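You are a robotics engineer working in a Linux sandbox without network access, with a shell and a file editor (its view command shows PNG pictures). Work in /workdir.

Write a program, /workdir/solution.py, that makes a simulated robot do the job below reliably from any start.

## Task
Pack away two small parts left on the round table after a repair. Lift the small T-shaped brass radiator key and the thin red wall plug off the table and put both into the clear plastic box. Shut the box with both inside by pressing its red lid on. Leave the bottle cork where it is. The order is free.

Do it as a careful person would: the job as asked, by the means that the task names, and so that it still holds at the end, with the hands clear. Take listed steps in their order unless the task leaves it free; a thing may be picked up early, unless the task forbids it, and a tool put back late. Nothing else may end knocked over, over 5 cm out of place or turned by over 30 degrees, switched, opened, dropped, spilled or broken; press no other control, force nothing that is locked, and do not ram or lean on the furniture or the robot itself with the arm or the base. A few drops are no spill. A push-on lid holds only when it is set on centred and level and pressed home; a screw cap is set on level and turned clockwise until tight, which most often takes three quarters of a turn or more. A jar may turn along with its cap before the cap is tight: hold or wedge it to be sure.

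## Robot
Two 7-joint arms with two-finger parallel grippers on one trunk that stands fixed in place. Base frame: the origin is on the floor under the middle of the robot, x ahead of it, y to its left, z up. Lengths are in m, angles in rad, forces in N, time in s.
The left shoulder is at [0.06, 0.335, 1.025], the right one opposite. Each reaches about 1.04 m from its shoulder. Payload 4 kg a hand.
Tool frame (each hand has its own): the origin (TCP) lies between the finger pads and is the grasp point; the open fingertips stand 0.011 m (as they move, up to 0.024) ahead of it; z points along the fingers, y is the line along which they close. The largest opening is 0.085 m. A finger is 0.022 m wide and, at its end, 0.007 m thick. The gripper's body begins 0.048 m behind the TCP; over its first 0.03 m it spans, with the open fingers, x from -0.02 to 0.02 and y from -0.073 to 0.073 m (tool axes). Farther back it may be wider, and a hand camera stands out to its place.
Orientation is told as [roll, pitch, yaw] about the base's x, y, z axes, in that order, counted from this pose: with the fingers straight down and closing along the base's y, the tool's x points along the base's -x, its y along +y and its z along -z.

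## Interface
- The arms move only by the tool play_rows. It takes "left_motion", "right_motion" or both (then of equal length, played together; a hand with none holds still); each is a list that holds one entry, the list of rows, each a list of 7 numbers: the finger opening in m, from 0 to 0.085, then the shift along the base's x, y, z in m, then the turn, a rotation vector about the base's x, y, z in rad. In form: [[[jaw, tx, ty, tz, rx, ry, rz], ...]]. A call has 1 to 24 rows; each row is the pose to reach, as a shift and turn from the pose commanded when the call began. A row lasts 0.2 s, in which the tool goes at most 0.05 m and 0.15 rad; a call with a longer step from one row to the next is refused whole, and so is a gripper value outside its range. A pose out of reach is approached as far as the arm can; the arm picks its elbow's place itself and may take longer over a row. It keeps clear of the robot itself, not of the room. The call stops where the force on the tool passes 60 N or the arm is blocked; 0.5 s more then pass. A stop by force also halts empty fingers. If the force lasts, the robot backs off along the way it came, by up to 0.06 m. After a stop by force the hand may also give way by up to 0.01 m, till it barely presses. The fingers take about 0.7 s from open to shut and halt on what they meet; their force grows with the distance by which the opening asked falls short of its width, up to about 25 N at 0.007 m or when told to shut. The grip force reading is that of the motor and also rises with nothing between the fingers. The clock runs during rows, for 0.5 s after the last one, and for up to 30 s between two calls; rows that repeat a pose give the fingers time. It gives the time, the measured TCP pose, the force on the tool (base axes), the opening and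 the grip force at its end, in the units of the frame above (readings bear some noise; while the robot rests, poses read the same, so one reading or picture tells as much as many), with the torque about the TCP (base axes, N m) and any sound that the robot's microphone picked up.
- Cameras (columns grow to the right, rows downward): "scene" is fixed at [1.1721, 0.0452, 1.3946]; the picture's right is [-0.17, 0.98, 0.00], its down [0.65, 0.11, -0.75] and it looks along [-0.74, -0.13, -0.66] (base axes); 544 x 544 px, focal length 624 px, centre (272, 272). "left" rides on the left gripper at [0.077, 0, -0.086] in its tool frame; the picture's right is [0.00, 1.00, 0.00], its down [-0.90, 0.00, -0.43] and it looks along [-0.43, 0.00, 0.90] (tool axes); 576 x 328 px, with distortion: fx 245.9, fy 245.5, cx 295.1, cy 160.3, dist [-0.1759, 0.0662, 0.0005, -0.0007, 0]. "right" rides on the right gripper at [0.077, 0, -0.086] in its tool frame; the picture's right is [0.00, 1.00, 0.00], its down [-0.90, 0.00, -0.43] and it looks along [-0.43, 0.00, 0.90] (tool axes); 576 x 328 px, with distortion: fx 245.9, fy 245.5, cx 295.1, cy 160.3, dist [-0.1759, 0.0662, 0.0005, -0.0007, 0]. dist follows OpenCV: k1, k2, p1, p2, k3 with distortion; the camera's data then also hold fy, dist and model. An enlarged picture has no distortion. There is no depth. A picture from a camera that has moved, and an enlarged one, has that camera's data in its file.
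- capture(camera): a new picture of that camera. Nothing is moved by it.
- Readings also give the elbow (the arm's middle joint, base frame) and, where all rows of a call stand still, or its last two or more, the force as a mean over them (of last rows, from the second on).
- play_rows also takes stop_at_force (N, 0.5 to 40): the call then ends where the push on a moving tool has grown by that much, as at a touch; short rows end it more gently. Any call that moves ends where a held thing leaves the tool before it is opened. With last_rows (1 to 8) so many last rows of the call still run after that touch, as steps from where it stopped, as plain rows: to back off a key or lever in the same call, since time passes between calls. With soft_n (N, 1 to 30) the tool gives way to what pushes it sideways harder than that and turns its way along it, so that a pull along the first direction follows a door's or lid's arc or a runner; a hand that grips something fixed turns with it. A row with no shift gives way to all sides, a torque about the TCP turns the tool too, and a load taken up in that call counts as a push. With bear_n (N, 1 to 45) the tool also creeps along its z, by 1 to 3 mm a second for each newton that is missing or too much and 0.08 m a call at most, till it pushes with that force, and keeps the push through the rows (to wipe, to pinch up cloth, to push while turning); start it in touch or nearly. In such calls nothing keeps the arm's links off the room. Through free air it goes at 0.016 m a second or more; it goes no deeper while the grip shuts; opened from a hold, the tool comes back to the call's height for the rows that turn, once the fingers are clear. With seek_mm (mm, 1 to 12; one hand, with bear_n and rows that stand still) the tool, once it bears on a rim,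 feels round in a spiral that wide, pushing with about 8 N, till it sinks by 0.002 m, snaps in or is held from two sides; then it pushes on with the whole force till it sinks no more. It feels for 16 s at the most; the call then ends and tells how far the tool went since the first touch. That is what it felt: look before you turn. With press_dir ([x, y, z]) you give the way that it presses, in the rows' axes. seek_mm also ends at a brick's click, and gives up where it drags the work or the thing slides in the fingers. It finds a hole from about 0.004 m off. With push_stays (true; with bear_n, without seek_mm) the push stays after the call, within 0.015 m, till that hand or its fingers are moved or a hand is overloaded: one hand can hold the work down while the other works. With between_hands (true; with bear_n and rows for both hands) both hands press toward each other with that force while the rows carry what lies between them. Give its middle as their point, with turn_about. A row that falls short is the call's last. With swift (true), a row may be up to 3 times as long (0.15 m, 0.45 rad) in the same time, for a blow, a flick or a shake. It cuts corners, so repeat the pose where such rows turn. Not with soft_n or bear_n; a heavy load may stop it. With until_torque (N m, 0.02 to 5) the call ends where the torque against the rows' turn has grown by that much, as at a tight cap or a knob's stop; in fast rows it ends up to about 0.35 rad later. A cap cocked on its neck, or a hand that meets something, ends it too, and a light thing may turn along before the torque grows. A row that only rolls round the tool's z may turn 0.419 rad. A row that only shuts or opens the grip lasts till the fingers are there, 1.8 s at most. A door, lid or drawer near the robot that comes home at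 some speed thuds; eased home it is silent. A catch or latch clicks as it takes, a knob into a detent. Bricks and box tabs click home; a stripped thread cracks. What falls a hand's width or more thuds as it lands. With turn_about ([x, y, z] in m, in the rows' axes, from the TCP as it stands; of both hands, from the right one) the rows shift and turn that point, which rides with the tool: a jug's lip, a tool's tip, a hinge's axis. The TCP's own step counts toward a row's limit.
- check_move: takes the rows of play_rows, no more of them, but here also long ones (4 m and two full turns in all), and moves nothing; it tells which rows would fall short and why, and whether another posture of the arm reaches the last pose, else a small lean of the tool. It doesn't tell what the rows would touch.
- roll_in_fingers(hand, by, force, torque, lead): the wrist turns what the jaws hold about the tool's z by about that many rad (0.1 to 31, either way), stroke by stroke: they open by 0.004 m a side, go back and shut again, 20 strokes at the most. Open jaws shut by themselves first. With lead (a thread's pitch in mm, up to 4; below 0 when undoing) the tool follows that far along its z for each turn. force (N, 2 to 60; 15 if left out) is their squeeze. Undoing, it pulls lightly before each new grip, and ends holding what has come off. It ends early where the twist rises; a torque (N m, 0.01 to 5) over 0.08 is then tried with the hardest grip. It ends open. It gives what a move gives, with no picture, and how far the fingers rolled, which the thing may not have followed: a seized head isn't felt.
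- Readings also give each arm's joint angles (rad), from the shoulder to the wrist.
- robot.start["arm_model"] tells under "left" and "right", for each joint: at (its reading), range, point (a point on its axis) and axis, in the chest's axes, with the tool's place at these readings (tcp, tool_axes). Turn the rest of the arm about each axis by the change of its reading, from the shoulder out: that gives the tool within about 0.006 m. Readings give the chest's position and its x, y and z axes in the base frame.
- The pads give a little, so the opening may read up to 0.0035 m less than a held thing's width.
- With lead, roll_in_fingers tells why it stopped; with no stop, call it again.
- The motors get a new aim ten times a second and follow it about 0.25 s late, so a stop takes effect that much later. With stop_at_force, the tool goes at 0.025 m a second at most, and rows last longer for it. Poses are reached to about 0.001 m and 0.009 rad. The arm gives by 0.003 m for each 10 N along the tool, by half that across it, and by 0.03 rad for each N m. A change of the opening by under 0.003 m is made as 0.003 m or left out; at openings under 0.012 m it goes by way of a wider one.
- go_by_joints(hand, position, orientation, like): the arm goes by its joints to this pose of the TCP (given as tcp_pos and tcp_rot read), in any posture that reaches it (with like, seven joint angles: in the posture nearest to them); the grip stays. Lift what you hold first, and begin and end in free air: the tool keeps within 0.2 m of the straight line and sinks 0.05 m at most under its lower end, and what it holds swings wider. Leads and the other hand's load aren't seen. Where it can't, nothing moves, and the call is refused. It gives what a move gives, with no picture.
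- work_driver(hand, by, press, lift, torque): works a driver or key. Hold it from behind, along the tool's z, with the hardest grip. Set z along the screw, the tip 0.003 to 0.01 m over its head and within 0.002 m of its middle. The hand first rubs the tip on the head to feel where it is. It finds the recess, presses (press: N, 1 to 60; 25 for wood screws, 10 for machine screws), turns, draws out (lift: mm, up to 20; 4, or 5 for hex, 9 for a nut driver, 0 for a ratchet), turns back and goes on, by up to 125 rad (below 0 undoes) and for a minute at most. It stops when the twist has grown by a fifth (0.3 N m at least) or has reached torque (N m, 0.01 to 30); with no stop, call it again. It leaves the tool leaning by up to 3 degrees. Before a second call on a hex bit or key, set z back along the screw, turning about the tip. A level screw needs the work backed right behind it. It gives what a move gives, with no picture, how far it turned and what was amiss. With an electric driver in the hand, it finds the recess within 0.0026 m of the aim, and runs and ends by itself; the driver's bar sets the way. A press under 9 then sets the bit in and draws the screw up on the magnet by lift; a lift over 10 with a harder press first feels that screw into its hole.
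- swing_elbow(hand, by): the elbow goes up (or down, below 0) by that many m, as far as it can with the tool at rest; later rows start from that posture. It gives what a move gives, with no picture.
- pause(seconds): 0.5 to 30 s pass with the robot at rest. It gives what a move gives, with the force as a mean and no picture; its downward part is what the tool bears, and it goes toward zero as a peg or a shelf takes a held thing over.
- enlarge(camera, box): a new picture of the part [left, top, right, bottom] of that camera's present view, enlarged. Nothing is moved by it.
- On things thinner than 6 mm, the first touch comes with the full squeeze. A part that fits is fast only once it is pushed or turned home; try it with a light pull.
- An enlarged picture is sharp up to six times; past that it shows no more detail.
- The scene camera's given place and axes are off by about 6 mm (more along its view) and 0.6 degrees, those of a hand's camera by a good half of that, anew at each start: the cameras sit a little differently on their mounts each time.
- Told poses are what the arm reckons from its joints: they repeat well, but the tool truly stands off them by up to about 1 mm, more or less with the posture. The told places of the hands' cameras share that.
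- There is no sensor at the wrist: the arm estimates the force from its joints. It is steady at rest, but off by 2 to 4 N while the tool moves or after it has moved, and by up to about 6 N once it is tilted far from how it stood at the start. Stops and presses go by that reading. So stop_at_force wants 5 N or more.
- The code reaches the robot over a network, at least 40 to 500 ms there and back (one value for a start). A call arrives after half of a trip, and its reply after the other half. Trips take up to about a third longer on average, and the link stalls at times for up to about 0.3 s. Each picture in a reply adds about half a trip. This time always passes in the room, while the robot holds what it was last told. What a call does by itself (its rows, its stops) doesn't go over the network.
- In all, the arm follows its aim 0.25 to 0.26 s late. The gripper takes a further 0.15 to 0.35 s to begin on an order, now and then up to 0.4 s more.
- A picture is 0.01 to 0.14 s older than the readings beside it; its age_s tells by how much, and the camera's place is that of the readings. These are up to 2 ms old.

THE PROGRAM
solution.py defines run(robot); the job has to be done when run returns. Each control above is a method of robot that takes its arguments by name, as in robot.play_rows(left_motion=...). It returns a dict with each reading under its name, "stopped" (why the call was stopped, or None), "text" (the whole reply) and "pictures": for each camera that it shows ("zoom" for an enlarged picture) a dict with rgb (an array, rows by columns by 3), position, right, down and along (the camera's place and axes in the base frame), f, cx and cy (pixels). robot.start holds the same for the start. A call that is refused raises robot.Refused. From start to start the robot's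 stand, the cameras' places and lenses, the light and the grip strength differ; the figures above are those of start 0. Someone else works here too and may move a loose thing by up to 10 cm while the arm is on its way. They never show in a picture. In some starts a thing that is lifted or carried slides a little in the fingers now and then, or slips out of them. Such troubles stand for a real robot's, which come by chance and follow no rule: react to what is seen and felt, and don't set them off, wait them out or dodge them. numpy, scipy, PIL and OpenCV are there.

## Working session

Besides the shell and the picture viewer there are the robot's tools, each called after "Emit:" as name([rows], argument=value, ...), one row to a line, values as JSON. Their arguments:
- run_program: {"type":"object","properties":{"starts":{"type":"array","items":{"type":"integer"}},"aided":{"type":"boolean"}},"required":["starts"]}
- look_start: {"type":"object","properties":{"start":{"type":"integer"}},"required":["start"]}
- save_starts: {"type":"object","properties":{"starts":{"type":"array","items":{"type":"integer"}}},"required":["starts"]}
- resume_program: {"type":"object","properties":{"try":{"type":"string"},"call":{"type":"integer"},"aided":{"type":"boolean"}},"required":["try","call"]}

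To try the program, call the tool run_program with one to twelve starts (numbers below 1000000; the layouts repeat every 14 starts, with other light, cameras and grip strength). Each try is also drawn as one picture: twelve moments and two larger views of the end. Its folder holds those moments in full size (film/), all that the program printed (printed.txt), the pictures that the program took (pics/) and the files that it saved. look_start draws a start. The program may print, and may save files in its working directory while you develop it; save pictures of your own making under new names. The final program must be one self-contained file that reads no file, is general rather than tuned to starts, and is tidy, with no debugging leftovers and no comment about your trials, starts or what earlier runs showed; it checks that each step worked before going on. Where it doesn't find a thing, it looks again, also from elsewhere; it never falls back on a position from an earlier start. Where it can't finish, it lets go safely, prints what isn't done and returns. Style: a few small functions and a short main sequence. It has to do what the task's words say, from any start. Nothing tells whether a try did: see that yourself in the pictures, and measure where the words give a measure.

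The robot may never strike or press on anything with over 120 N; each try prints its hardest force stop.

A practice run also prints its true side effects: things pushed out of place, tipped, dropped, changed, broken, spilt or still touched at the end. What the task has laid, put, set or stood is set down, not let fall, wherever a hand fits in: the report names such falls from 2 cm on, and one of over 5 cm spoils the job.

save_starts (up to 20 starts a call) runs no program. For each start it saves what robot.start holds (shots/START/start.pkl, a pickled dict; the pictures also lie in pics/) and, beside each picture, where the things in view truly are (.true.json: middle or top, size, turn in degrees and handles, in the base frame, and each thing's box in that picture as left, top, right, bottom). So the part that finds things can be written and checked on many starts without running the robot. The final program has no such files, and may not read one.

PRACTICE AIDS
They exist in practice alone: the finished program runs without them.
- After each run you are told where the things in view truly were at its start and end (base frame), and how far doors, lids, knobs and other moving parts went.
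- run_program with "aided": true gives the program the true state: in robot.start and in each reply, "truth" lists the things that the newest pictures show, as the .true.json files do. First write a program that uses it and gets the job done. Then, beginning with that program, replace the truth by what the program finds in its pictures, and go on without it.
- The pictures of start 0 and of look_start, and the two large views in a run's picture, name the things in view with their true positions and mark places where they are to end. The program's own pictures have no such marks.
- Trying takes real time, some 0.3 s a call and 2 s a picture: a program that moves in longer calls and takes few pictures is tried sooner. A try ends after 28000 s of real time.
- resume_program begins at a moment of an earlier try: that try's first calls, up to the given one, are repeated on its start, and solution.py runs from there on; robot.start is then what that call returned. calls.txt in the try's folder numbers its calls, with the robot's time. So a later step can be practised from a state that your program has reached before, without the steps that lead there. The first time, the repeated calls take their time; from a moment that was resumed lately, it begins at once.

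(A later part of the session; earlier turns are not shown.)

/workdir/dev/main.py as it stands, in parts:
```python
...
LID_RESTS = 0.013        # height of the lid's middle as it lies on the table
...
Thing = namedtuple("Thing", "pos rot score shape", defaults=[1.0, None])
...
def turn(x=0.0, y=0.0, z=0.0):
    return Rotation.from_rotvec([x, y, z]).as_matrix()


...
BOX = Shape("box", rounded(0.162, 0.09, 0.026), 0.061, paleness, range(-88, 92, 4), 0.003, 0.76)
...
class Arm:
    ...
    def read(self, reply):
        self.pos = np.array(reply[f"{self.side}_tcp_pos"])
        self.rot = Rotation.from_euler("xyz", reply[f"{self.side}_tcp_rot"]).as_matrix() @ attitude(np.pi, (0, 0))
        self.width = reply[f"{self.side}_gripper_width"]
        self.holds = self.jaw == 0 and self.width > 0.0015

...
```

```bash
cd /workdir && wc -l dev/main.py && sed -n 1,400p dev/main.py
```

```text
759 dev/main.py
"""Puts the radiator key and the wall plug into the plastic box and presses its red lid on."""
from collections import namedtuple
from copy import copy
from functools import partial
from itertools import product

import cv2
import numpy as np
from scipy.ndimage import map_coordinates
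from scipy.optimize import least_squares, minimize
from scipy.spatial import ConvexHull
from scipy.spatial.transform import Rotation

UP = np.array([0.0, 0.0, 1.0])
OPEN = 0.085
FINGERTIP = 0.024        # ahead of the TCP
REACH = 0.712            # from shoulder to wrist
SIGHT = 0.29             # between the fingers and a line of sight that clears them
LOOK_FROM = 0.30
CARRY = 0.115            # height of the TCP over the table while it travels
HOVER = 0.022            # the last stretch, which is covered by touch
ELBOW_ROOM = 0.05        # that a part needs beside the box to be picked up
LID_RESTS = 0.013        # height of the lid's middle as it lies on the table
TRIES = 15

# The lid's way onto the rim: its leading corner's offset from its seat in mm (outward along the box, outward
# across it, up), then its roll and pitch about that corner. The corner is hooked over the rim and draws the box
# snugly into it, and it keeps drawing while first the long side and then the rest of the lid come down.
SEATING = np.array([[5, 5, 24, 0.13, 0.065], [5, 5, 2, 0.13, 0.065], [-4, -4, 2, 0.13, 0.065],
                    [-8, -7, 2, 0.13, 0], [-8, -11, 2, 0, 0], [-8, -12, -6, 0, 0]])

Shape = namedtuple("Shape", "name outline height cue turns cell least")
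Thing = namedtuple("Thing", "pos rot score shape", defaults=[1.0, None])
Grasp = namedtuple("Grasp", "pos rot jaw")


class Setback(Exception):
    """A step did not come out as it should."""


def expect(condition, otherwise):
    if not condition:
        raise Setback(otherwise)


# Geometry. Flat outlines are arrays of complex numbers, counterclockwise.

def turn(x=0.0, y=0.0, z=0.0):
    return Rotation.from_rotvec([x, y, z]).as_matrix()


def level(angle, length=1.0):
    return length * np.array([np.cos(angle), np.sin(angle), 0.0])


def bearing(v):
    return np.arctan2(v[1], v[0])


def apart(a, b):
    return np.linalg.norm((a - b)[:2])


def tilt(rot):
    return np.arccos(min(abs(rot[2, 2]), 1.0))


def wrap(angle, period=2 * np.pi):
    return (angle + period / 2) % period - period / 2


def attitude(heading, lean):
    """Tool axes: fingers down, camera side toward `heading`, then the fingers swung toward `lean` by its length."""
    return turn(lean[1], -lean[0]) @ turn(z=heading) @ np.diag([1.0, -1.0, -1.0])


def tcp_over(point, rot):
    """Where the TCP is when the lowest part of the fingertips stands on a point."""
    return point - 0.01 * rot[:, 2] + (FINGERTIP - 0.01) * UP


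def rounded(length, width, radius):
    centres = (length / 2 - radius) * np.array([1, -1, -1, 1]) + (width / 2 - radius) * np.array([1j, 1j, -1j, -1j])
    return np.concatenate([centre + radius * 1j ** (k + np.linspace(0, 1, 9)) for k, centre in enumerate(centres)])


def trace(outline, spacing):
    """Evenly spaced points along an outline, and its outward normals there."""
    closed = np.r_[outline, outline[0]]
    way = np.r_[0, np.cumsum(abs(np.diff(closed)))]
    points = np.interp(np.arange(0, way[-1], spacing), way, closed)
    return points, -1j * np.exp(1j * np.angle(np.gradient(points)))


def stack(outline, heights):
    return np.array([[p.real, p.imag, z] for z in heights for p in outline])


def placed(points, thing):
    return points @ thing.rot.T + thing.pos


def relative(thing, frame):
    """A thing's pose in the axes of another."""
    return Thing((thing.pos - frame.pos) @ frame.rot, frame.rot.T @ thing.rot)


def carrying(in_hand, goal):
    """The pose of the tool that brings a held thing to a goal."""
    rot = goal.rot @ in_hand.rot.T
    return goal.pos - rot @ in_hand.pos, rot


def hand_gap(grasp, points):
    """The least room between the gripper, which widens behind its fingertips, and some points."""
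    x, y, z = ((points - grasp.pos) @ grasp.rot).T
    back = FINGERTIP - z
    half_x = np.interp(back, [0.036, 0.058], [0.011, 0.02])
    half_y = np.interp(back, [0, 0.036, 0.058, 0.1], [0.008, 0.016, 0.04, 0.058]) + grasp.jaw / 2
    return np.max([abs(x) - half_x, abs(y) - half_y, -back], axis=0).min()


# Seeing

def redness(rgb):
    """Above 0 on red things, about 0 on grey ones, below 0 on wood."""
    r, g, b = cv2.split(rgb)
    return ((r - g) - 0.7 * (r - b)) / (r + 20)


def is_red(rgb):
    return (redness(rgb) > 0.03) & (rgb[..., 0] - rgb[..., 1] > 22)


def paleness(rgb):
    r, _, b = cv2.split(np.log(rgb + 10))
    return 1.3 * b - r


def brassiness(rgb):
    """How much more yellow a spot is than its surroundings."""
    r, g, b = cv2.split(np.log(rgb + 25))
    yellow = 1.2 * g - 0.6 * (r + b)
    surroundings = cv2.medianBlur(np.uint8(np.clip(np.nan_to_num(yellow) * 400 + 64, 0, 255)), 25)
    return np.maximum(yellow - (np.float32(surroundings) - 64) / 400, 0)


KEY = Shape("radiator key", np.array([22 + 3.3j, 2 + 3.3j, 2 + 13.3j, -10 + 13.3j, -10 - 13.3j, 2 - 13.3j, 2 - 3.3j,
                                      22 - 3.3j]) / 1000, 0.004, None, range(0, 360, 10), 0.0012, 0.47)
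KEY_ON_EDGE = Shape(KEY.name, rounded(0.033, 0.008, 0.003), 0.012, brassiness, range(0, 180, 10), 0.0015, 0.52)
PLUG = Shape("wall plug", rounded(0.035, 0.007, 0.003), 0.004, lambda rgb: np.maximum(redness(rgb), -0.04),
             range(0, 180, 10), 0.0015, 0.68)
BOX = Shape("box", rounded(0.162, 0.09, 0.026), 0.061, paleness, range(-88, 92, 4), 0.003, 0.76)
BOX_WALLS = stack(np.r_[trace(BOX.outline, 0.004)[0], trace(rounded(0.152, 0.08, 0.021), 0.004)[0]],
                  np.linspace(0, BOX.height, 7))
LID_BODY = np.r_[stack(trace(rounded(0.171, 0.0988, 0.03), 0.004)[0], [-0.0085, 0.007]),
                 stack(trace(rounded(0.168, 0.0958, 0.0285), 0.004)[0], [0.0085])]


class View:
    """A picture and the camera that took it."""

    def __init__(self, picture):
        self.rgb = np.asarray(picture["rgb"], np.float32)
        self.eye = np.array(picture["position"])
        self.axes = np.array([picture["right"], picture["down"], picture["along"]])
        self.lens = np.array([[picture["f"], 0, picture["cx"] - 0.5],
                              [0, picture.get("fy", picture["f"]), picture["cy"] - 0.5], [0, 0, 1]])
        self.dist = np.array(picture.get("dist", [0] * 5), float)

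    def to_slopes(self, points):
        local = (points - self.eye) @ self.axes.T
        return local[:, :2] / np.maximum(local[:, 2:], 0.001)

    def undistort(self, pixels):
        return cv2.undistortPoints(np.float64(pixels).reshape(-1, 1, 2), self.lens, self.dist)[:, 0]

    def table_top(self, hide_lid):
        """This view with all that lies beyond the wood blanked out, the black gripper too, and maybe the red lid."""
        smooth = cv2.blur(self.rgb, (3, 3))
        keep = np.zeros(smooth.shape[:2], np.uint8)
        for wood in patches(redness(smooth) < -0.07, 60)[:1]:
            cv2.fillConvexPoly(keep, cv2.convexHull(wood), 1)
        r, _, b = cv2.split(smooth / np.percentile(smooth[..., 0], 70))
        for mask in ((r < 0.45) & (r - b < 0.09), is_red(smooth) & hide_lid):
            cv2.fillPoly(keep, patches(mask, 1000), 0)
        view = copy(self)
        view.rgb = np.where(keep[..., None], self.rgb, np.float32("nan"))
        return view

    def plan(self, centre, half, cell):
        """The level square round `centre` as seen from above: columns run along x, rows along y."""
        count = int(half / cell)
        to_camera = self.axes @ np.column_stack([[cell, 0, 0], [0, cell, 0], centre - self.eye])
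        grid = np.array([[1.0, 0, count], [0, 1, count], [0, 0, 1]])
        u, v = cv2.initUndistortRectifyMap(self.lens, self.dist, np.linalg.inv(to_camera), grid,
                                           (2 * count + 1,) * 2, cv2.CV_32FC1)
        return cv2.remap(self.rgb, u, v, cv2.INTER_LINEAR, borderValue=(np.nan,) * 3)


def patches(mask, least_area):
    """The borders of a mask's patches, the largest first."""
    mask = cv2.morphologyEx(np.uint8(mask), cv2.MORPH_OPEN, np.ones((3, 3)))
    borders = cv2.findContours(mask, cv2.RETR_EXTERNAL, cv2.CHAIN_APPROX_NONE)[0]
    return sorted((b for b in borders if cv2.contourArea(b) > least_area), key=cv2.contourArea, reverse=True)


def gradient(image):
    return np.nan_to_num(cv2.Sobel(image, -1, 1, 0) + 1j * cv2.Sobel(image, -1, 0, 1)) / 8


def edges(rgb, cue):
    """Edge normals of strength up to 1: toward less of the cue or, with no cue, of any contrast at twice the angle."""
    rise = gradient(cv2.GaussianBlur(cue(rgb) if cue else np.log(rgb + 10), (0, 0), 0.8))
    if cue:
        return -rise / np.hypot(abs(rise), 0.02)
    return (rise ** 2).sum(-1) / ((abs(rise) ** 2).sum(-1) + 0.05 ** 2)


def stencil(shape, yaw):
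    """The edges that a shape shows at a turn, as weights on a plan's cells."""
    points, normals = trace(shape.outline * np.exp(1j * yaw) / shape.cell, 0.25)
    half = int(abs(shape.outline).max() / shape.cell) + 2
    sheet = np.zeros((2 * half + 1,) * 2, complex)
    cells = np.rint([points.imag, points.real]).astype(int) + half
    np.add.at(sheet, tuple(cells), normals ** (1 if shape.cue else 2) / len(points))
    return sheet


def match(shape, view, centre, radius):
    """The best fit of a shape near a point on the table. A score of 1 or more is a sure one."""
    def two_channels(image):
        return np.float32(np.dstack([image.real, image.imag]))

    plan = view.plan(centre + shape.height * UP, radius + abs(shape.outline).max() + 3 * shape.cell, shape.cell)
    field, yaws = two_channels(edges(plan, shape.cue)), np.radians(shape.turns)
    scores = np.array([cv2.matchTemplate(field, two_channels(stencil(shape, yaw)), cv2.TM_CCORR) for yaw in yaws])
    k, row, column = np.unravel_index(scores.argmax(), scores.shape)
    shift = shape.cell * np.array([column - scores.shape[2] // 2, row - scores.shape[1] // 2, 0])
    return Thing(centre + shift, turn(z=yaws[k]), scores.max() / shape.least, shape)


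def search(shape, view, centre):
    return match(shape, view.table_top(hide_lid=shape is not BOX), centre, 0.33)


def match_key(view, centre):
    flat = search(KEY, view, centre)
    return flat if flat.score > 1 else max(flat, search(KEY_ON_EDGE, view, centre), key=lambda t: t.score)


def match_box(view, centre):
    """The box, fitted closely to its rim. The rim's apparent size tells its height."""
    rough = max((search(BOX, view, centre + rise * UP) for rise in (-0.014, 0, 0.014)), key=lambda t: t.score)
    rim, yaw, cell = rough.pos + BOX.height * UP, bearing(rough.rot[:, 0]), 0.001
    field = edges(view.plan(rim, 0.11, cell), BOX.cue)
    points, normals = trace(BOX.outline / cell, 2)

    def misfit(x):
        spin = np.exp(1j * (yaw + x[2] / 100))
        at = points * spin * (1 + x[3] / 100) + complex(x[0], x[1]) + len(field) // 2 * (1 + 1j)
        return -(map_coordinates(field, [at.imag, at.real], order=1) / (normals * spin)).real.mean()

    x = minimize(misfit, np.zeros(4), method="Nelder-Mead", options={"initial_simplex": 2 * np.eye(5, 4) - 0.5}).x
    rim = view.eye + (rim + [x[0] * cell, x[1] * cell, 0] - view.eye) / (1 + x[3] / 100)
    return Thing(rim - BOX.height * UP, turn(z=yaw + x[2] / 100), rough.score)


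def red_borders(view):
    """For each red patch, the largest first, the slopes of the rays along which it borders on wood."""
    red = cv2.GaussianBlur(redness(view.rgb), (0, 0), 0.8)
    high, low = cv2.dilate(red, np.ones((5, 5))), cv2.erode(red, np.ones((5, 5)))
    to_edge = ((high + low) / 2 - red) / np.conj(gradient(red) + 1e-9)
    sharp = (low < -0.06) & (high > 0.04) & (abs(to_edge) < 1.5)
    borders = [patch[:, 0].T for patch in patches(is_red(cv2.blur(view.rgb, (3, 3))), 60)]
    borders = [(u + 1j * v + to_edge[v, u])[sharp[v, u]] for u, v in borders]
    return [view.undistort(np.c_[b.real, b.imag]) for b in borders if len(b) > 5]


def fit_lid(view, guess):
    """The lid's pose, fitted to its red silhouette. A score of 1 or more is a sure one."""
    borders = red_borders(view)
    if not borders:
        return guess._replace(score=0.0)
    border = np.concatenate(borders)

    def pose(x):
        return Thing(guess.pos + x[:3] / 1000, turn(*x[3:] / 100) @ guess.rot)

    def silhouette(x):
        return ConvexHull(view.to_slopes(placed(LID_BODY, pose(x))))

    def misses(x):
        lines = silhouette(x).equations
        return (border @ lines[:, :2].T + lines[:, 2]).max(1) * view.lens[0, 0]

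    x = np.full(6, 1.0)
    for pixels in (4, 1, 0.4):
        x = least_squares(misses, x, loss="cauchy", f_scale=pixels, max_nfev=30).x
    seen = np.sum(abs(misses(x)) < 0.8) / (silhouette(x).area * view.lens[0, 0])
    return pose(x)._replace(score=seen / 0.3)


def match_lid(view, centre):
    """The lid, wherever it is in view. Where the fit isn't sure, only the place of the largest red patch."""
    borders = red_borders(view)
    if not borders or len(borders[0]) < 80:
        return Thing(centre, np.eye(3), 0.0)
    rays = np.c_[borders[0], np.ones(len(borders[0]))] @ view.axes
    flat = view.eye + rays * (centre[2] - view.eye[2]) / np.minimum(rays[:, 2:], -0.1)
    middle, sides, angle = cv2.minAreaRect(np.float32(flat[:, :2]))
    patch, yaw = np.r_[middle, centre[2]], wrap(np.radians(angle + 90 * (sides[1] > sides[0])), np.pi)
    pos = view.eye + (patch - view.eye) * np.ptp(LID_BODY[:, 0]) / max(sides)
    best = max((fit_lid(view, Thing(pos, turn(z=yaw) @ turn(roll))) for roll in (0, -0.5, 0.5)), key=lambda t: t.score)
    return best if best.score > 1.6 else Thing(patch, np.eye(3), 0.9)


LOCATE = {"lid": match_lid, BOX.name: match_box, KEY.name: match_key, PLUG.name: partial(search, PLUG)}


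def clearance(part, box):
    """How far a part lies outside the box's rim, and in which direction."""
    points, normals = trace(BOX.outline * np.exp(1j * bearing(box.rot[:, 0])), 0.002)
    gaps = ((complex(*(part.pos - box.pos)[:2]) - points) / normals).real
    return gaps.max(), level(np.angle(normals[gaps.argmax()]))


# Moving

class Arm:
    """An arm with its gripper and camera. Its moves go to absolute poses."""

    def __init__(self, robot, side):
        self.robot, self.side, self.jaw, self.snapped = robot, side, OPEN, False
        self.read(robot.start)
        model = robot.start["arm_model"][side]
        self.shoulder = np.add(model["point"][1], robot.start["chest position"])
        self.hand_length = np.linalg.norm(np.subtract(model["tcp"], model["point"][5]))
        self.camera = (robot.start["pictures"][side]["position"] - self.pos) @ self.rot

    def read(self, reply):
        self.pos = np.array(reply[f"{self.side}_tcp_pos"])
        self.rot = Rotation.from_euler("xyz", reply[f"{self.side}_tcp_rot"]).as_matrix() @ attitude(np.pi, (0, 0))
        self.width = reply[f"{self.side}_gripper_width"]
        self.holds = self.jaw == 0 and self.width > 0.0015

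    def strain(self, pos, rot):
        """Grows as the arm stretches and the wrist twists; infinite out of reach."""
        wrist = pos - self.hand_length * rot[:, 2] - self.shoulder
        stretch, twist = np.linalg.norm(wrist), abs(wrap(bearing(rot[:, 0]) - bearing(wrist)))
        return stretch + 0.15 * twist if 0.3 < stretch < REACH and twist < 2.3 else np.inf

    def angles(self, rot):
        """Heading and lean of an attitude; the heading is counted the way that the wrist can turn."""
        lean = rot[:2, 2] / np.sinc(tilt(rot) / np.pi)
        middle = -0.3 * np.sign(self.shoulder[1])
        return np.array([middle + wrap(bearing(turn(-lean[1], lean[0]) @ rot[:, 0]) - middle), *lean])

    def follow(self, poses, **options):
        """Plays a row for each pose. False if the call was stopped."""
        rows = [[self.jaw, *(pos - self.pos).tolist(), *Rotation.from_matrix(rot @ self.rot.T).as_rotvec().tolist()]
                for pos, rot in poses]
        reply = self.robot.play_rows(**{f"{self.side}_motion": [rows]}, **options)
        self.read(reply)
        self.snapped |= any(line.startswith("heard") and "snap" in line for line in reply["text"].splitlines())
        return not reply["stopped"]

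    def move(self, pos, rot, step=0.04, **options):
        """Goes straight to a pose. False if it was stopped."""
        first, last = np.r_[self.pos, self.angles(self.rot)], np.r_[pos, self.angles(rot)]
        swing = abs(last[3] - first[3]) + np.linalg.norm(last[4:] - first[4:])
        count = int(max(np.linalg.norm(pos - self.pos) / step, swing / 0.12)) + 1
        way = np.linspace(first, last, count + 1)[1:25]
        if not self.follow([(p[:3], attitude(p[3], p[4:])) for p in way], **options):
            return False
        fell_short = np.linalg.norm(self.pos - way[-1, :3]) > 0.02
        return count <= 24 or fell_short or self.move(pos, rot, step, **options)

    def touch(self, pos, rot):
        """Moves gently toward a pose. True if something was met on the way."""
        return not self.move(pos, rot, step=0.004, stop_at_force=6)

    def rise_to(self, height, step=0.02):
        for _ in range(3):
            if self.pos[2] < height - 0.005:
                self.move(np.r_[self.pos[:2], height], self.rot, step)

    def grip(self, jaw):
        self.jaw = float(min(jaw, OPEN))
        self.follow([(self.pos, self.rot)] * 2)

    def release(self):
        """Eases off what the fingers stand on, lets go, and rises out of touch."""
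        self.move(self.pos + 0.002 * UP, self.rot)
        self.grip(self.width + 0.01)
        self.rise_to(self.pos[2] + 0.02, step=0.005)

    def park(self):
        pos = self.shoulder + [0.4, 0, 0]
        if np.linalg.norm(self.pos - pos) > 0.02:
```

```bash
cd /workdir && sed -n 400,780p dev/main.py
```

```text
        if np.linalg.norm(self.pos - pos) > 0.02:
            self.move(pos, attitude(0, (0.5, 0)))


# The job

class Job:
    """The steps of the job, and where the things were last seen. A step sees and acts with one and the same hand,
    so that the errors of its camera's mount cancel."""

    def __init__(self, robot):
        self.robot = robot
        self.arms = Arm(robot, "left"), Arm(robot, "right")
        self.table = min(arm.pos[2] for arm in self.arms) - 0.2
        self.last_seen, self.box_was_slid = {}, False
        self.box = self.box_home = self.box_in_scene = self.lid = self.lid_home = self.way_back = None

    def on_table(self, point):
        return np.r_[point[:2], self.table]

    def view(self, camera):
        return View(self.robot.capture(camera=camera)["pictures"][camera])

    def clues(self, name):
        """Where to look for a thing: where it was last seen, where the scene camera suggests, then all over."""
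        if name in self.last_seen:
            yield self.last_seen[name]
        spots = list(product((0.62, 0.8, 0.44), (0.0, -0.27, 0.27)))
        yield LOCATE[name](self.view("scene"), self.on_table(spots[0])).pos
        yield from spots

    def take_arm_for(self, name):
        """Takes the arm that is nearer to a thing and the box, and parks the other."""
        side = 2 * next(self.clues(name))[1] + (self.box.pos[1] if self.box else 0)
        self.arm, other = self.arms if side > 0 else self.arms[::-1]
        other.park()

    def look(self, point, slant, heading):
        """The hand's view of a point on the table, slanted along a heading and as much outward as reach demands."""
        outward = bearing(point - self.arm.shoulder)
        heading = outward if heading is None else heading
        sight = self.arm.camera + LOOK_FROM * turn(y=-SIGHT)[:, 2]
        for more in np.arange(0, 0.75 - slant, 0.05):
            rot = attitude(heading, level(heading, SIGHT + slant) + level(outward, more))
            if self.arm.strain(point - rot @ sight, rot) < np.inf:
                self.arm.jaw = OPEN
                self.arm.move(point - rot @ sight, rot)
                return self.view(self.arm.side)
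        return None

    def find(self, name, slant=0.0, heading=None):
        """Follows the clues until a thing shows clearly in the middle of the hand's view."""
        for spot in map(self.on_table, self.clues(name)):
            doubts = 0
            for _ in range(4):
                view = self.look(spot, slant + 0.15 * doubts, heading)
                thing = view and LOCATE[name](view, spot)
                if not thing or thing.score < 0.85:
                    break
                if apart(thing.pos, spot) > 0.05:
                    spot = self.on_table(thing.pos)
                elif thing.score < 1:
                    doubts += 1
                else:
                    self.last_seen[name] = thing.pos
                    return thing
        raise Setback(f"the {name} is not to be seen")

    def find_box(self, slant=0.0, heading=None):
        box = self.find(BOX.name, slant, heading)
        if not self.box or (apart(box.pos, self.box.pos) > 0.035 and not self.box_was_slid):
            self.box_home = box.pos
        self.box, self.table = box, box.pos[2]
        self.box_in_scene = match(BOX, self.view("scene"), box.pos, 0.025)

    def check_box_stayed(self):
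        now = match(BOX, self.view("scene"), self.box.pos, 0.13)
        allowed = 0.008 if self.box_in_scene.score > 1 else 0.03
        expect(now.score < 1 or apart(now.pos, self.box_in_scene.pos) < allowed, "the box has moved")

    def choose(self, options, obstacles):
        """Of (grasp, drawback) pairs, the grasp that is within reach, has room and costs least."""
        def cost(option):
            grasp, drawback = option
            strain = max(self.arm.strain(grasp.pos + rise * UP, grasp.rot) for rise in (0, 0.09))
            return drawback + strain + 200 * max(0.009 - hand_gap(grasp, obstacles), 0)

        best = min(options, key=cost)
        expect(cost(best) < np.inf, "it is out of reach")
        return best[0]

    def go(self, pos, rot, **options):
        held = self.arm.holds
        free = self.arm.move(pos, rot, **options)
        expect(self.arm.holds or not held, "it has slipped out of the fingers")
        expect(free, "the hand has met something")

    def hover(self, grasp):
        height = max(self.table + CARRY, grasp.pos[2] + 0.033)
        self.arm.rise_to(height)
        self.go(np.r_[grasp.pos[:2], height], grasp.rot, step=0.03)

    def lower(self, grasp):
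        self.go(grasp.pos + HOVER * UP, grasp.rot, step=0.02, stop_at_force=10)

    def approach(self, grasp):
        """Brings empty fingers to just above a grasp and gives their camera's view from there."""
        self.arm.jaw = grasp.jaw
        self.hover(grasp)
        self.lower(grasp)
        return self.view(self.arm.side)

    def land(self, grasp):
        expect(self.arm.touch(grasp.pos - HOVER * UP, grasp.rot), "nothing was felt")

    def seize(self, grasp, way_back=None):
        self.land(grasp)
        self.arm.grip(0)
        if self.arm.width < 0.005:
            self.arm.grip(grasp.jaw)
        self.way_back = way_back or grasp
        expect(self.arm.holds, "the fingers did not catch it")
        expect(not self.arm.snapped, "the lid has snapped on")
        self.arm.rise_to(self.arm.pos[2] + 0.02, step=0.005)
        self.arm.rise_to(self.table + CARRY)
        expect(self.arm.holds, "it has slipped out of the fingers")

    def withdraw(self):
        """Sets what is still held back on the table and lifts the hand clear."""
        if self.arm.holds:
            if not self.arm.snapped:
                pos, rot, _ = self.way_back
                self.arm.rise_to(self.table + CARRY + 0.015)
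                self.arm.move(np.r_[pos[:2], self.arm.pos[2]], rot, step=0.03)
                self.arm.touch(pos - HOVER * UP, rot)
            self.arm.release()
        self.arm.rise_to(self.table + CARRY + 0.015)

    def survey(self):
        """Finds the lid, whose known size tells the height of the table, and the box."""
        for arm in self.arms:
            arm.park()
        self.take_arm_for("lid")
        self.lid = self.lid_home = self.find("lid", slant=0.35)
        self.table = self.lid.pos[2] - LID_RESTS
        self.find_box()
        return True

    def part_grasps(self, part):
        """Pinches across a part's long axis or, less gladly, along it."""
        for quarter, lean, sideways in product(range(4), np.arange(-0.4, 0.75, 0.1), (0, -0.15, 0.15)):
            heading = bearing(part.rot[:, 0]) + quarter * np.pi / 2
            rot = attitude(heading, level(heading, lean) + level(heading + np.pi / 2, sideways))
            jaw = 2 * abs((part.shape.outline / 1j ** quarter).imag).max() + 0.023
            yield Grasp(tcp_over(part.pos, rot), rot, jaw), abs(lean) + 2 * abs(sideways) + 0.6 * (quarter % 2)

    def box_places(self, end, jaw):
        """Poses with the fingertips on the box's floor, closing along its length, best toward one end."""
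        along, outward = self.box.rot[:, 0], bearing(self.box.pos - self.arm.shoulder)
        for side, lean, shift in product((-1, 1), np.arange(0, 0.75, 0.05), np.arange(-0.05, 0.051, 0.005)):
            rot = attitude(bearing(along) + side * np.pi / 2, level(outward, lean))
            pos = tcp_over(self.box.pos + shift * along + 0.004 * UP, rot)
            yield Grasp(pos, rot, jaw), 2 * lean - 25 * end * shift

    def slide_box(self, shift):
        """Slides the box over the table with the fingertips on its floor."""
        options = [(place, drawback + self.arm.strain(place.pos + shift + 0.09 * UP, place.rot))
                   for place, drawback in self.box_places(-1, 0.015)]
        place = self.choose(options, placed(BOX_WALLS, self.box))
        self.approach(place)
        self.land(place)
        self.box_was_slid = True
        self.arm.move(self.arm.pos + shift * [1, 1, 0], self.arm.rot, step=0.005, bear_n=6, press_dir=[0, 0, -1])

    def pick_up_part(self, part):
        grasp = self.choose(self.part_grasps(part), np.r_[placed(BOX_WALLS, self.box), placed(LID_BODY, self.lid)])
        close = match(part.shape, self.approach(grasp), part.pos, 0.012)
        expect(close.score > 1, f"the {part.shape.name} is no longer under the fingers")
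        self.seize(grasp._replace(pos=grasp.pos + close.pos - part.pos))

    def lay_in_box(self, end):
        place = self.choose(self.box_places(end, self.arm.width + 0.01), placed(BOX_WALLS, self.box))
        self.hover(place)
        self.check_box_stayed()
        self.lower(place)
        self.land(place)
        expect(self.arm.holds, "it has slipped out of the fingers")
        self.arm.release()

    def pack(self, name, end):
        """One go at a part. True once it is seen to lie in the box."""
        self.take_arm_for(name)
        self.find_box()
        part = self.find(name)
        gap, direction = clearance(part, self.box)
        if gap < -0.009:
            return True
        if gap < ELBOW_ROOM:
            self.slide_box((gap - ELBOW_ROOM - 0.02) * direction)
        else:
            self.pick_up_part(part)
            self.lay_in_box(end)
            self.last_seen[name] = self.box.pos
        return False

    def return_box(self):
        """One go at sliding the box back. True once it is seen near where it stood."""
        if self.box_was_slid:
            self.find_box()
        if apart(self.box.pos, self.box_home) < 0.025:
            return True
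        self.slide_box(self.box_home - self.box.pos)
        return False

    def lid_is_lying(self):
        return self.lid.pos[2] < self.table + BOX.height - 0.024 and tilt(self.lid.rot) < 0.15

    def lid_is_perched(self):
        return self.lid.pos[2] > self.table + BOX.height - 0.012 and tilt(self.lid.rot) < 0.5

    def lid_is_seated(self):
        sunk = self.seat().pos[2] - self.lid.pos[2]
        return -0.0023 < sunk < 0.0045 and tilt(self.lid.rot) < 0.07

    def seat(self):
        """Where the lid sits on the box, by the shorter turn."""
        flip = np.pi * (self.lid.rot[:, 0] @ self.box.rot[:, 0] < 0)
        return Thing(np.r_[self.box.pos[:2], self.lid_home.pos[2] - LID_RESTS + BOX.height], self.box.rot @ turn(z=flip))

    def depot(self, in_hand):
        """The pose that sets the held lid back on the table: where it last lay, but well clear of the box."""
        away = (self.lid_home.pos - self.box.pos) * [1, 1, 0]
        pos = self.lid_home.pos + away * max(0.2 / np.linalg.norm(away) - 1, 0)
        return Grasp(*carrying(in_hand, Thing(pos, self.lid_home.rot)), 0)

    def lid_grasps(self, lid):
        """Pinches on the raised rim of a long side that the arm can also take to the box, best where the lid is
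        backed: over the box's opening if it is perched there, else at its low side."""
        seat = self.seat()
        for side, heading, lean in product((-1, 1), (0, np.pi), np.arange(0.3, 0.75, 0.05)):
            rot = attitude(heading, level(heading, lean))
            pos = tcp_over(np.array([-0.005 * np.cos(heading), 0.042 * side, 0.005]), rot)
            strain = self.arm.strain(placed(pos, seat) + 0.04 * UP, seat.rot @ rot)
            unbacked = 3 * side * self.lid.rot[2, 1] * (-1 if self.lid_is_perched() else 1)
            yield Grasp(placed(pos, lid), lid.rot @ rot, 0.03), 3 * abs(lean - 0.45) + strain + unbacked

    def approach_lid(self, grasp):
        """Comes over a grasp on the lid, sees the lid from close by, and gives the grasp shifted to match."""
        lid = fit_lid(self.approach(grasp), self.lid)
        least = 1 if tilt(self.lid.rot) < 0.3 else 0.5       # a leaning lid shows only half against the wood
        expect(lid.score > least and apart(lid.pos, self.lid.pos) < 0.01, "the lid is no longer under the fingers")
        in_hand, self.lid = relative(self.lid, grasp), lid
        return grasp._replace(pos=carrying(in_hand, lid)[0])

    def see_held_lid(self, in_hand):
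        """How the lid lies in the tool's axes now, given how it lay before."""
        expect(self.arm.holds, "it has slipped out of the fingers")
        self.lid = fit_lid(self.view(self.arm.side), Thing(placed(in_hand.pos, self.arm), self.arm.rot @ in_hand.rot))
        expect(self.lid.score > 1, "the lid is not clearly seen")
        in_hand = relative(self.lid, self.arm)
        self.way_back = self.depot(in_hand)
        return in_hand

    def pick_up_lid(self):
        """Lifts the lid off the table. Gives how it lies in the hand and its leading corner: tab end, pinched side."""
        lying, lid = self.lid_is_lying(), self.lid
        if self.lid_is_perched():
            lid = lid._replace(rot=turn(z=bearing(lid.rot[:, 0])))       # it rocks level under the fingers
        grasp = self.choose(self.lid_grasps(lid), placed(BOX_WALLS, self.box))
        in_hand = relative(lid, grasp)
        if lying:
            rot = carrying(in_hand, self.seat())[1]
            self.find_box(tilt(rot) - SIGHT, self.arm.angles(rot)[0])
        grasp = self.approach_lid(grasp)
        if lying:
            self.lid_home = self.lid
        corner = np.sign([self.lid.rot[2, 0], relative(grasp, self.lid).pos[1], 1])
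        self.seize(grasp, way_back=self.depot(in_hand))
        expect(lying, "the lid lay askew and goes back on the table first")
        return self.see_held_lid(in_hand), corner

    def hook_on(self, in_hand, corner):
        """Takes the held lid along SEATING."""
        def pose(key):
            pivot, lean = corner * [0.075, 0.038, 0], turn(-corner[1] * key[3], corner[0] * key[4])
            middle = corner * key[:3] / 1000 + pivot - lean @ pivot
            return carrying(in_hand, Thing(placed(middle, seat), seat.rot @ lean))

        seat = self.seat()
        self.go(*pose(SEATING[0]), step=0.01, stop_at_force=10)
        for first, last in zip(SEATING, SEATING[1:]):
            if not self.arm.follow(map(pose, np.linspace(first, last, 8)[1:]), stop_at_force=9):
                break

    def put_lid_on(self):
        in_hand, corner = self.pick_up_lid()
        self.check_box_stayed()
        self.hover(Grasp(*carrying(in_hand, self.seat()), 0))
        self.last_seen["lid"] = self.box.pos
        in_hand = self.see_held_lid(in_hand)
        self.hook_on(in_hand, corner)
        self.see_held_lid(in_hand)
        expect(self.arm.snapped or self.lid_is_seated(), "the lid did not go over the rim")
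        drift = (self.lid.pos - self.box_home) * [1, 1, 0]
        self.arm.move(self.arm.pos - drift + 0.002 * UP, self.arm.rot, step=0.003)
        self.arm.release()

    def press(self):
        """Presses the middle of the seated lid, harder each time, until it snaps."""
        outward = bearing(self.lid.pos - self.arm.shoulder)
        rots = [attitude(outward, level(outward, lean)) for lean in np.arange(0, 0.75, 0.05)]
        options = [(Grasp(self.lid.pos + 0.005 * UP - FINGERTIP * rot[:, 2], rot, 0), 2 * tilt(rot)) for rot in rots]
        grasp = self.approach_lid(self.choose(options, self.box.pos[None]))
        self.land(grasp)
        touched = self.arm.pos
        for force in (20, 32, 45):
            if not self.arm.snapped:
                self.arm.follow([(self.arm.pos, self.arm.rot)] * 10, bear_n=force, press_dir=[0, 0, -1])
        self.arm.rise_to(touched[2] + 0.05)

    def shut(self):
        """One go at the lid. True once it has snapped and is seen on the box."""
        self.lid = self.find("lid", slant=0.35)
        if self.lid_is_lying():
            self.lid_home, self.arm.snapped = self.lid, False
        if self.arm.snapped:
            return True
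        if self.lid_is_seated():
            self.press()
        else:
            self.put_lid_on()
        return False

    def persist(self, step, *args):
        """Repeats a step, each time from a fresh look, until it sees its work done."""
        for _ in range(TRIES):
            try:
                if step(*args):
                    return True
            except (Setback, self.robot.Refused) as reason:
                print(f"Trying again: {reason}.")
            self.withdraw()
        return False


def run(robot):
    job = Job(robot)
    undone = [KEY.name, PLUG.name]
    if job.persist(job.survey):
        undone = [name for name, end in zip(undone, (-1, 1)) if not job.persist(job.pack, name, end)]
        job.persist(job.return_box)
    if not undone:
        job.take_arm_for("lid")
    shut = not undone and job.persist(job.shut)
    for arm in job.arms:
        arm.park()
    for name in undone:
        print(f"Not done: the {name} is not in the box.")
    print("Both parts are in the box and its lid is on." if shut else "Not done: the box is not shut.")
```

```bash
cd /workdir && python - <<'E'
p='dev/main.py'
s=open(p).read()
old="""        return Thing(np.r_[self.box.pos[:2], self.lid_home.pos[2] - LID_RESTS + BOX.height], self.box.rot @ turn(z=flip))
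"""
new="""        height = self.lid_home.pos[2] - LID_RESTS + BOX.height
        return Thing(np.r_[self.box.pos[:2], height], self.box.rot @ turn(z=flip))
"""
assert old in s
s=s.replace(old,new)
open(p,'w').write(s)
E
awk 'length>120' dev/main.py; python -m pyflakes dev/main.py 2>&1 | head; python -c "import ast;ast.parse(open('dev/main.py').read())"; cp dev/main.py solution.py; cp dev/main.py dev/good_v3.py; ls
```

```text
python3.13: No module named pyflakes
dev
pics
runs
shots
solution.py
start0
```

Emit:
run_program(starts=[32,33,34,35,36,37,38,39,40,41,42,43])

```text
start 32: the program ran to its end; ended at 172 s after 110 calls; force stops 0; side effects: none; picture: runs/026_start32/film.png
truly, at the start (base frame, m): radiator key middle [0.59, 0.218, 0.754], turned 0.0 degrees; food box middle [0.7, 0.048, 0.78], turned 0.0 degrees; wall plug middle [0.5, -0.002, 0.753], turned 0.0 degrees; cork middle [0.75, 0.248, 0.764], turned 0.0 degrees; lid middle [0.719, -0.17, 0.763], turned 0.0 degrees
truly, at the end (base frame, m): radiator key middle [0.694, 0.044, 0.758], turned -90.0 degrees; food box middle [0.699, 0.052, 0.78], turned 0.0 degrees; wall plug middle [0.725, 0.051, 0.757], turned -91.0 degrees; cork middle [0.75, 0.248, 0.764], turned 0.0 degrees; lid middle [0.699, 0.052, 0.809], turned 0.0 degrees
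Both parts are in the box and its lid is on.

start 33: the program ran to its end; ended at 185 s after 110 calls; force stops 0; side effects: none; picture: runs/026_start33/film.png
truly, at the start (base frame, m): radiator key middle [0.64, 0.268, 0.754], turned 0.0 degrees; food box middle [0.75, 0.098, 0.78], turned 0.0 degrees; wall plug middle [0.55, 0.048, 0.753], turned 0.0 degrees; lid middle [0.769, -0.12, 0.763], turned 0.0 degrees
truly, at the end (base frame, m): radiator key middle [0.754, 0.084, 0.758], turned -88.0 degrees; food box middle [0.748, 0.098, 0.78], turned 0.0 degrees; wall plug middle [0.786, 0.091, 0.757], turned -91.0 degrees; lid middle [0.748, 0.098, 0.809], turned 0.0 degrees; cork middle [0.8, 0.298, 0.764], turned 0.0 degrees
Both parts are in the box and its lid is on.

start 34: the program ran to its end; ended at 195 s after 126 calls; force stops 0; side effects: none; picture: runs/026_start34/film.png
truly, at the start (base frame, m): radiator key middle [0.64, 0.168, 0.754], turned 0.0 degrees; food box middle [0.75, -0.002, 0.78], turned 0.0 degrees; wall plug middle [0.55, -0.052, 0.753], turned 0.0 degrees
truly, at the end (base frame, m): radiator key middle [0.778, -0.011, 0.758], turned -91.0 degrees; food box middle [0.75, -0.003, 0.78], turned 0.0 degrees; wall plug middle [0.805, -0.002, 0.757], turned 88.0 degrees
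Trying again: it has slipped out of the fingers.
Both parts are in the box and its lid is on.

start 35: the program ran to its end; ended at 164 s after 108 calls; force stops 0; side effects: none; picture: runs/026_start35/film.png
truly, at the start (base frame, m): radiator key middle [0.59, 0.218, 0.754], turned 0.0 degrees; food box middle [0.7, 0.048, 0.78], turned 0.0 degrees; wall plug middle [0.5, -0.002, 0.753], turned 0.0 degrees; lid middle [0.719, -0.17, 0.763], turned 0.0 degrees
truly, at the end (base frame, m): radiator key middle [0.691, 0.036, 0.758], turned -91.0 degrees; food box middle [0.701, 0.046, 0.78], turned 0.0 degrees; wall plug middle [0.726, 0.043, 0.757], turned -91.0 degrees; cork middle [0.75, 0.248, 0.764], turned 0.0 degrees; lid middle [0.701, 0.046, 0.809], turned 0.0 degrees
Both parts are in the box and its lid is on.

start 36: the program ran to its end; ended at 216 s after 110 calls; force stops 0; side effects: none; picture: runs/026_start36/film.png
truly, at the start (base frame, m): radiator key middle [0.64, 0.268, 0.754], turned 0.0 degrees; food box middle [0.75, 0.098, 0.78], turned 0.0 degrees; wall plug middle [0.55, 0.048, 0.753], turned 0.0 degrees
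truly, at the end (base frame, m): radiator key middle [0.759, 0.088, 0.758], turned -88.0 degrees; food box middle [0.75, 0.099, 0.78], turned 1.0 degrees; wall plug middle [0.791, 0.098, 0.757], turned -88.0 degrees; lid middle [0.75, 0.099, 0.809], turned 1.0 degrees; cork middle [0.8, 0.298, 0.764], turned 0.0 degrees
Both parts are in the box and its lid is on.

start 37: the program ran to its end; ended at 188 s after 122 calls; force stops 0; side effects: none; picture: runs/026_start37/film.png
truly, at the start (base frame, m): radiator key middle [0.64, 0.168, 0.754], turned 0.0 degrees; food box middle [0.75, -0.002, 0.78], turned 0.0 degrees; wall plug middle [0.55, -0.052, 0.753], turned 0.0 degrees
truly, at the end (base frame, m): radiator key middle [0.773, -0.008, 0.758], turned -90.0 degrees; food box middle [0.75, -0.001, 0.78], turned 0.0 degrees
Trying again: the radiator key is no longer under the fingers.
Both parts are in the box and its lid is on.

start 38: the program ran to its end; ended at 199 s after 110 calls; force stops 0; side effects: none; picture: runs/026_start38/film.png
truly, at the start (base frame, m): radiator key middle [0.59, 0.218, 0.754], turned 0.0 degrees; food box middle [0.7, 0.048, 0.78], turned 0.0 degrees; wall plug middle [0.5, -0.002, 0.753], turned 0.0 degrees; cork middle [0.75, 0.248, 0.764], turned 0.0 degrees; lid middle [0.719, -0.17, 0.763], turned 0.0 degrees
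truly, at the end (base frame, m): radiator key middle [0.692, 0.036, 0.758], turned -89.0 degrees; food box middle [0.699, 0.047, 0.78], turned 0.0 degrees; wall plug middle [0.723, 0.04, 0.757], turned -91.0 degrees; cork middle [0.75, 0.248, 0.764], turned 0.0 degrees; lid middle [0.699, 0.047, 0.809], turned 0.0 degrees
Both parts are in the box and its lid is on.

start 39: the program ran to its end; ended at 196 s after 123 calls; force stops 0; side effects: none; picture: runs/026_start39/film.png
truly, at the start (base frame, m): radiator key middle [0.64, 0.268, 0.754], turned 0.0 degrees; food box middle [0.75, 0.098, 0.78], turned 0.0 degrees; wall plug middle [0.55, 0.048, 0.753], turned 0.0 degrees; cork middle [0.8, 0.298, 0.764], turned 0.0 degrees
truly, at the end (base frame, m): radiator key middle [0.759, 0.098, 0.758], turned -89.0 degrees; food box middle [0.751, 0.102, 0.78], turned 0.0 degrees; wall plug middle [0.79, 0.105, 0.757], turned -90.0 degrees; lid middle [0.751, 0.102, 0.809], turned 0.0 degrees; cork middle [0.8, 0.298, 0.764], turned 0.0 degrees
Trying again: the wall plug is no longer under the fingers.
Both parts are in the box and its lid is on.

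start 40: the program ran to its end; ended at 193 s after 123 calls; force stops 0; side effects: none; picture: runs/026_start40/film.png
truly, at the start (base frame, m): radiator key middle [0.59, 0.218, 0.754], turned 0.0 degrees; food box middle [0.7, 0.048, 0.78], turned 0.0 degrees; wall plug middle [0.5, -0.002, 0.753], turned 0.0 degrees; lid middle [0.719, -0.17, 0.763], turned 0.0 degrees; cork middle [0.75, 0.248, 0.764], turned 0.0 degrees
truly, at the end (base frame, m): radiator key middle [0.694, 0.055, 0.758], turned -89.0 degrees; food box middle [0.7, 0.047, 0.78], turned 0.0 degrees; wall plug middle [0.732, 0.05, 0.757], turned 92.0 degrees; cork middle [0.75, 0.248, 0.764], turned 0.0 degrees; lid middle [0.7, 0.047, 0.809], turned 0.0 degrees
Trying again: the radiator key is no longer under the fingers.
Both parts are in the box and its lid is on.

start 41: the program ran to its end; ended at 184 s after 110 calls; force stops 0; side effects: none; picture: runs/026_start41/film.png
truly, at the start (base frame, m): radiator key middle [0.64, 0.268, 0.754], turned 0.0 degrees; food box middle [0.75, 0.098, 0.78], turned 0.0 degrees; wall plug middle [0.55, 0.048, 0.753], turned 0.0 degrees; cork middle [0.8, 0.298, 0.764], turned 0.0 degrees
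truly, at the end (base frame, m): radiator key middle [0.759, 0.095, 0.758], turned -89.0 degrees; food box middle [0.75, 0.101, 0.78], turned 0.0 degrees; wall plug middle [0.79, 0.101, 0.757], turned -94.0 degrees; lid middle [0.75, 0.101, 0.809], turned 0.0 degrees; cork middle [0.8, 0.298, 0.764], turned 0.0 degrees
Both parts are in the box and its lid is on.

start 42: the program ran to its end; ended at 200 s after 110 calls; force stops 0; side effects: none; picture: runs/026_start42/film.png
truly, at the start (base frame, m): radiator key middle [0.64, 0.168, 0.754], turned 0.0 degrees; food box middle [0.75, -0.002, 0.78], turned 0.0 degrees; wall plug middle [0.55, -0.052, 0.753], turned 0.0 degrees; lid middle [0.769, -0.22, 0.763], turned 0.0 degrees
truly, at the end (base frame, m): radiator key middle [0.783, -0.001, 0.758], turned -91.0 degrees; food box middle [0.754, 0.005, 0.78], turned 0.0 degrees
Both parts are in the box and its lid is on.

start 43: the program ran to its end; ended at 164 s after 110 calls; force stops 0; side effects: none; picture: runs/026_start43/film.png
truly, at the start (base frame, m): radiator key middle [0.59, 0.218, 0.754], turned 0.0 degrees; food box middle [0.7, 0.048, 0.78], turned 0.0 degrees; wall plug middle [0.5, -0.002, 0.753], turned 0.0 degrees; lid middle [0.719, -0.17, 0.763], turned 0.0 degrees
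truly, at the end (base frame, m): radiator key middle [0.694, 0.043, 0.758], turned -90.0 degrees; food box middle [0.699, 0.05, 0.78], turned 0.0 degrees; wall plug middle [0.724, 0.048, 0.757], turned -91.0 degrees; cork middle [0.75, 0.248, 0.764], turned 0.0 degrees; lid middle [0.699, 0.05, 0.809], turned 0.0 degrees
Both parts are in the box and its lid is on.
```

View /workdir/runs/026_start34/film.png

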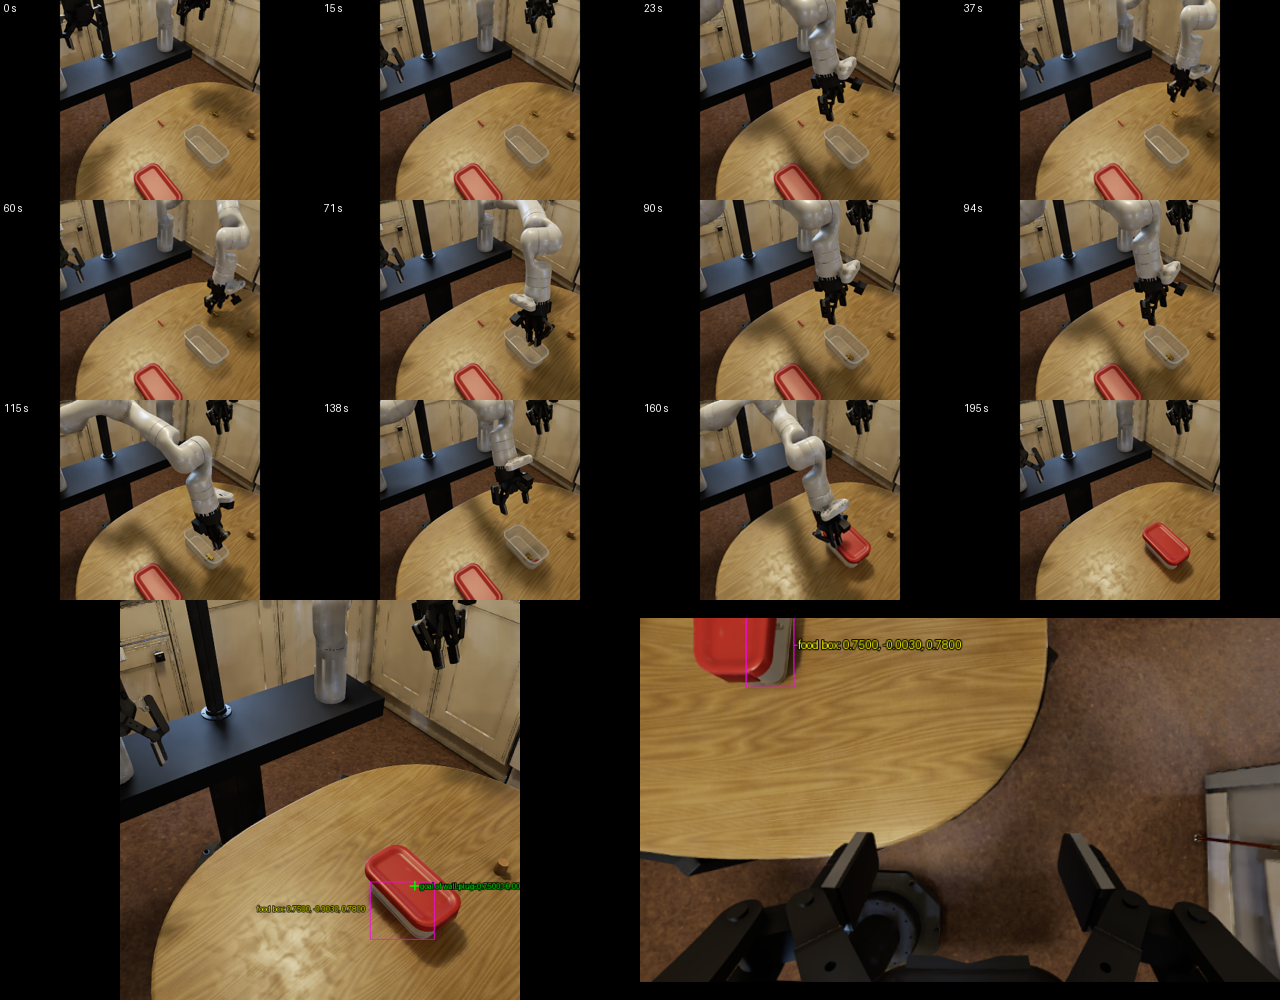

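```bash
cd /workdir && ls runs/026_start37 runs/026_start37/film; cat runs/026_start37/printed.txt; tail -15 runs/026_start37/calls.txt; cat dev/mont.py
```

```text
runs/026_start37:
calls.txt
film
film.png
pics
printed.txt
solution.py

runs/026_start37/film:
00_0s.png
01_15s.png
02_23s.png
03_31s.png
04_55s.png
05_69s.png
06_86s.png
07_94s.png
08_116s.png
09_137s.png
10_168s.png
11_188s.png
Trying again: the radiator key is no longer under the fingers.
Both parts are in the box and its lid is on.
108 169.6 s play_rows
109 171.2 s play_rows
110 172.1 s play_rows
111 174.1 s play_rows
112 174.2 s capture
113 175.9 s play_rows
114 177.1 s play_rows
115 177.1 s capture
116 179.3 s play_rows
117 181.8 s play_rows
118 183.0 s play_rows
119 183.9 s play_rows
120 185.6 s play_rows
121 185.7 s capture
122 188.5 s play_rows
import sys,pickle,numpy as np
from PIL import Image
def load(f):
    if f.endswith('.pkl'):
        o=pickle.load(open(f,'rb')); p=o['pictures'] if 'pictures' in o else {'x':o['pic']}
        return Image.fromarray(list(p.values())[0]['rgb'])
    return Image.open(f).convert('RGB')
out=sys.argv[1]; cols=int(sys.argv[2]); sc=float(sys.argv[3]); ims=[load(f) for f in sys.argv[4:]]
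ims=[i.resize((int(i.width*sc),int(i.height*sc)),Image.LANCZOS) for i in ims]
w=max(i.width for i in ims); h=max(i.height for i in ims)
M=Image.new('RGB',(w*cols,h*((len(ims)+cols-1)//cols)))
for n,i in enumerate(ims): M.paste(i,(w*(n%cols),h*(n//cols)))
M.save(out); print(M.size,[i.size for i in ims])
```

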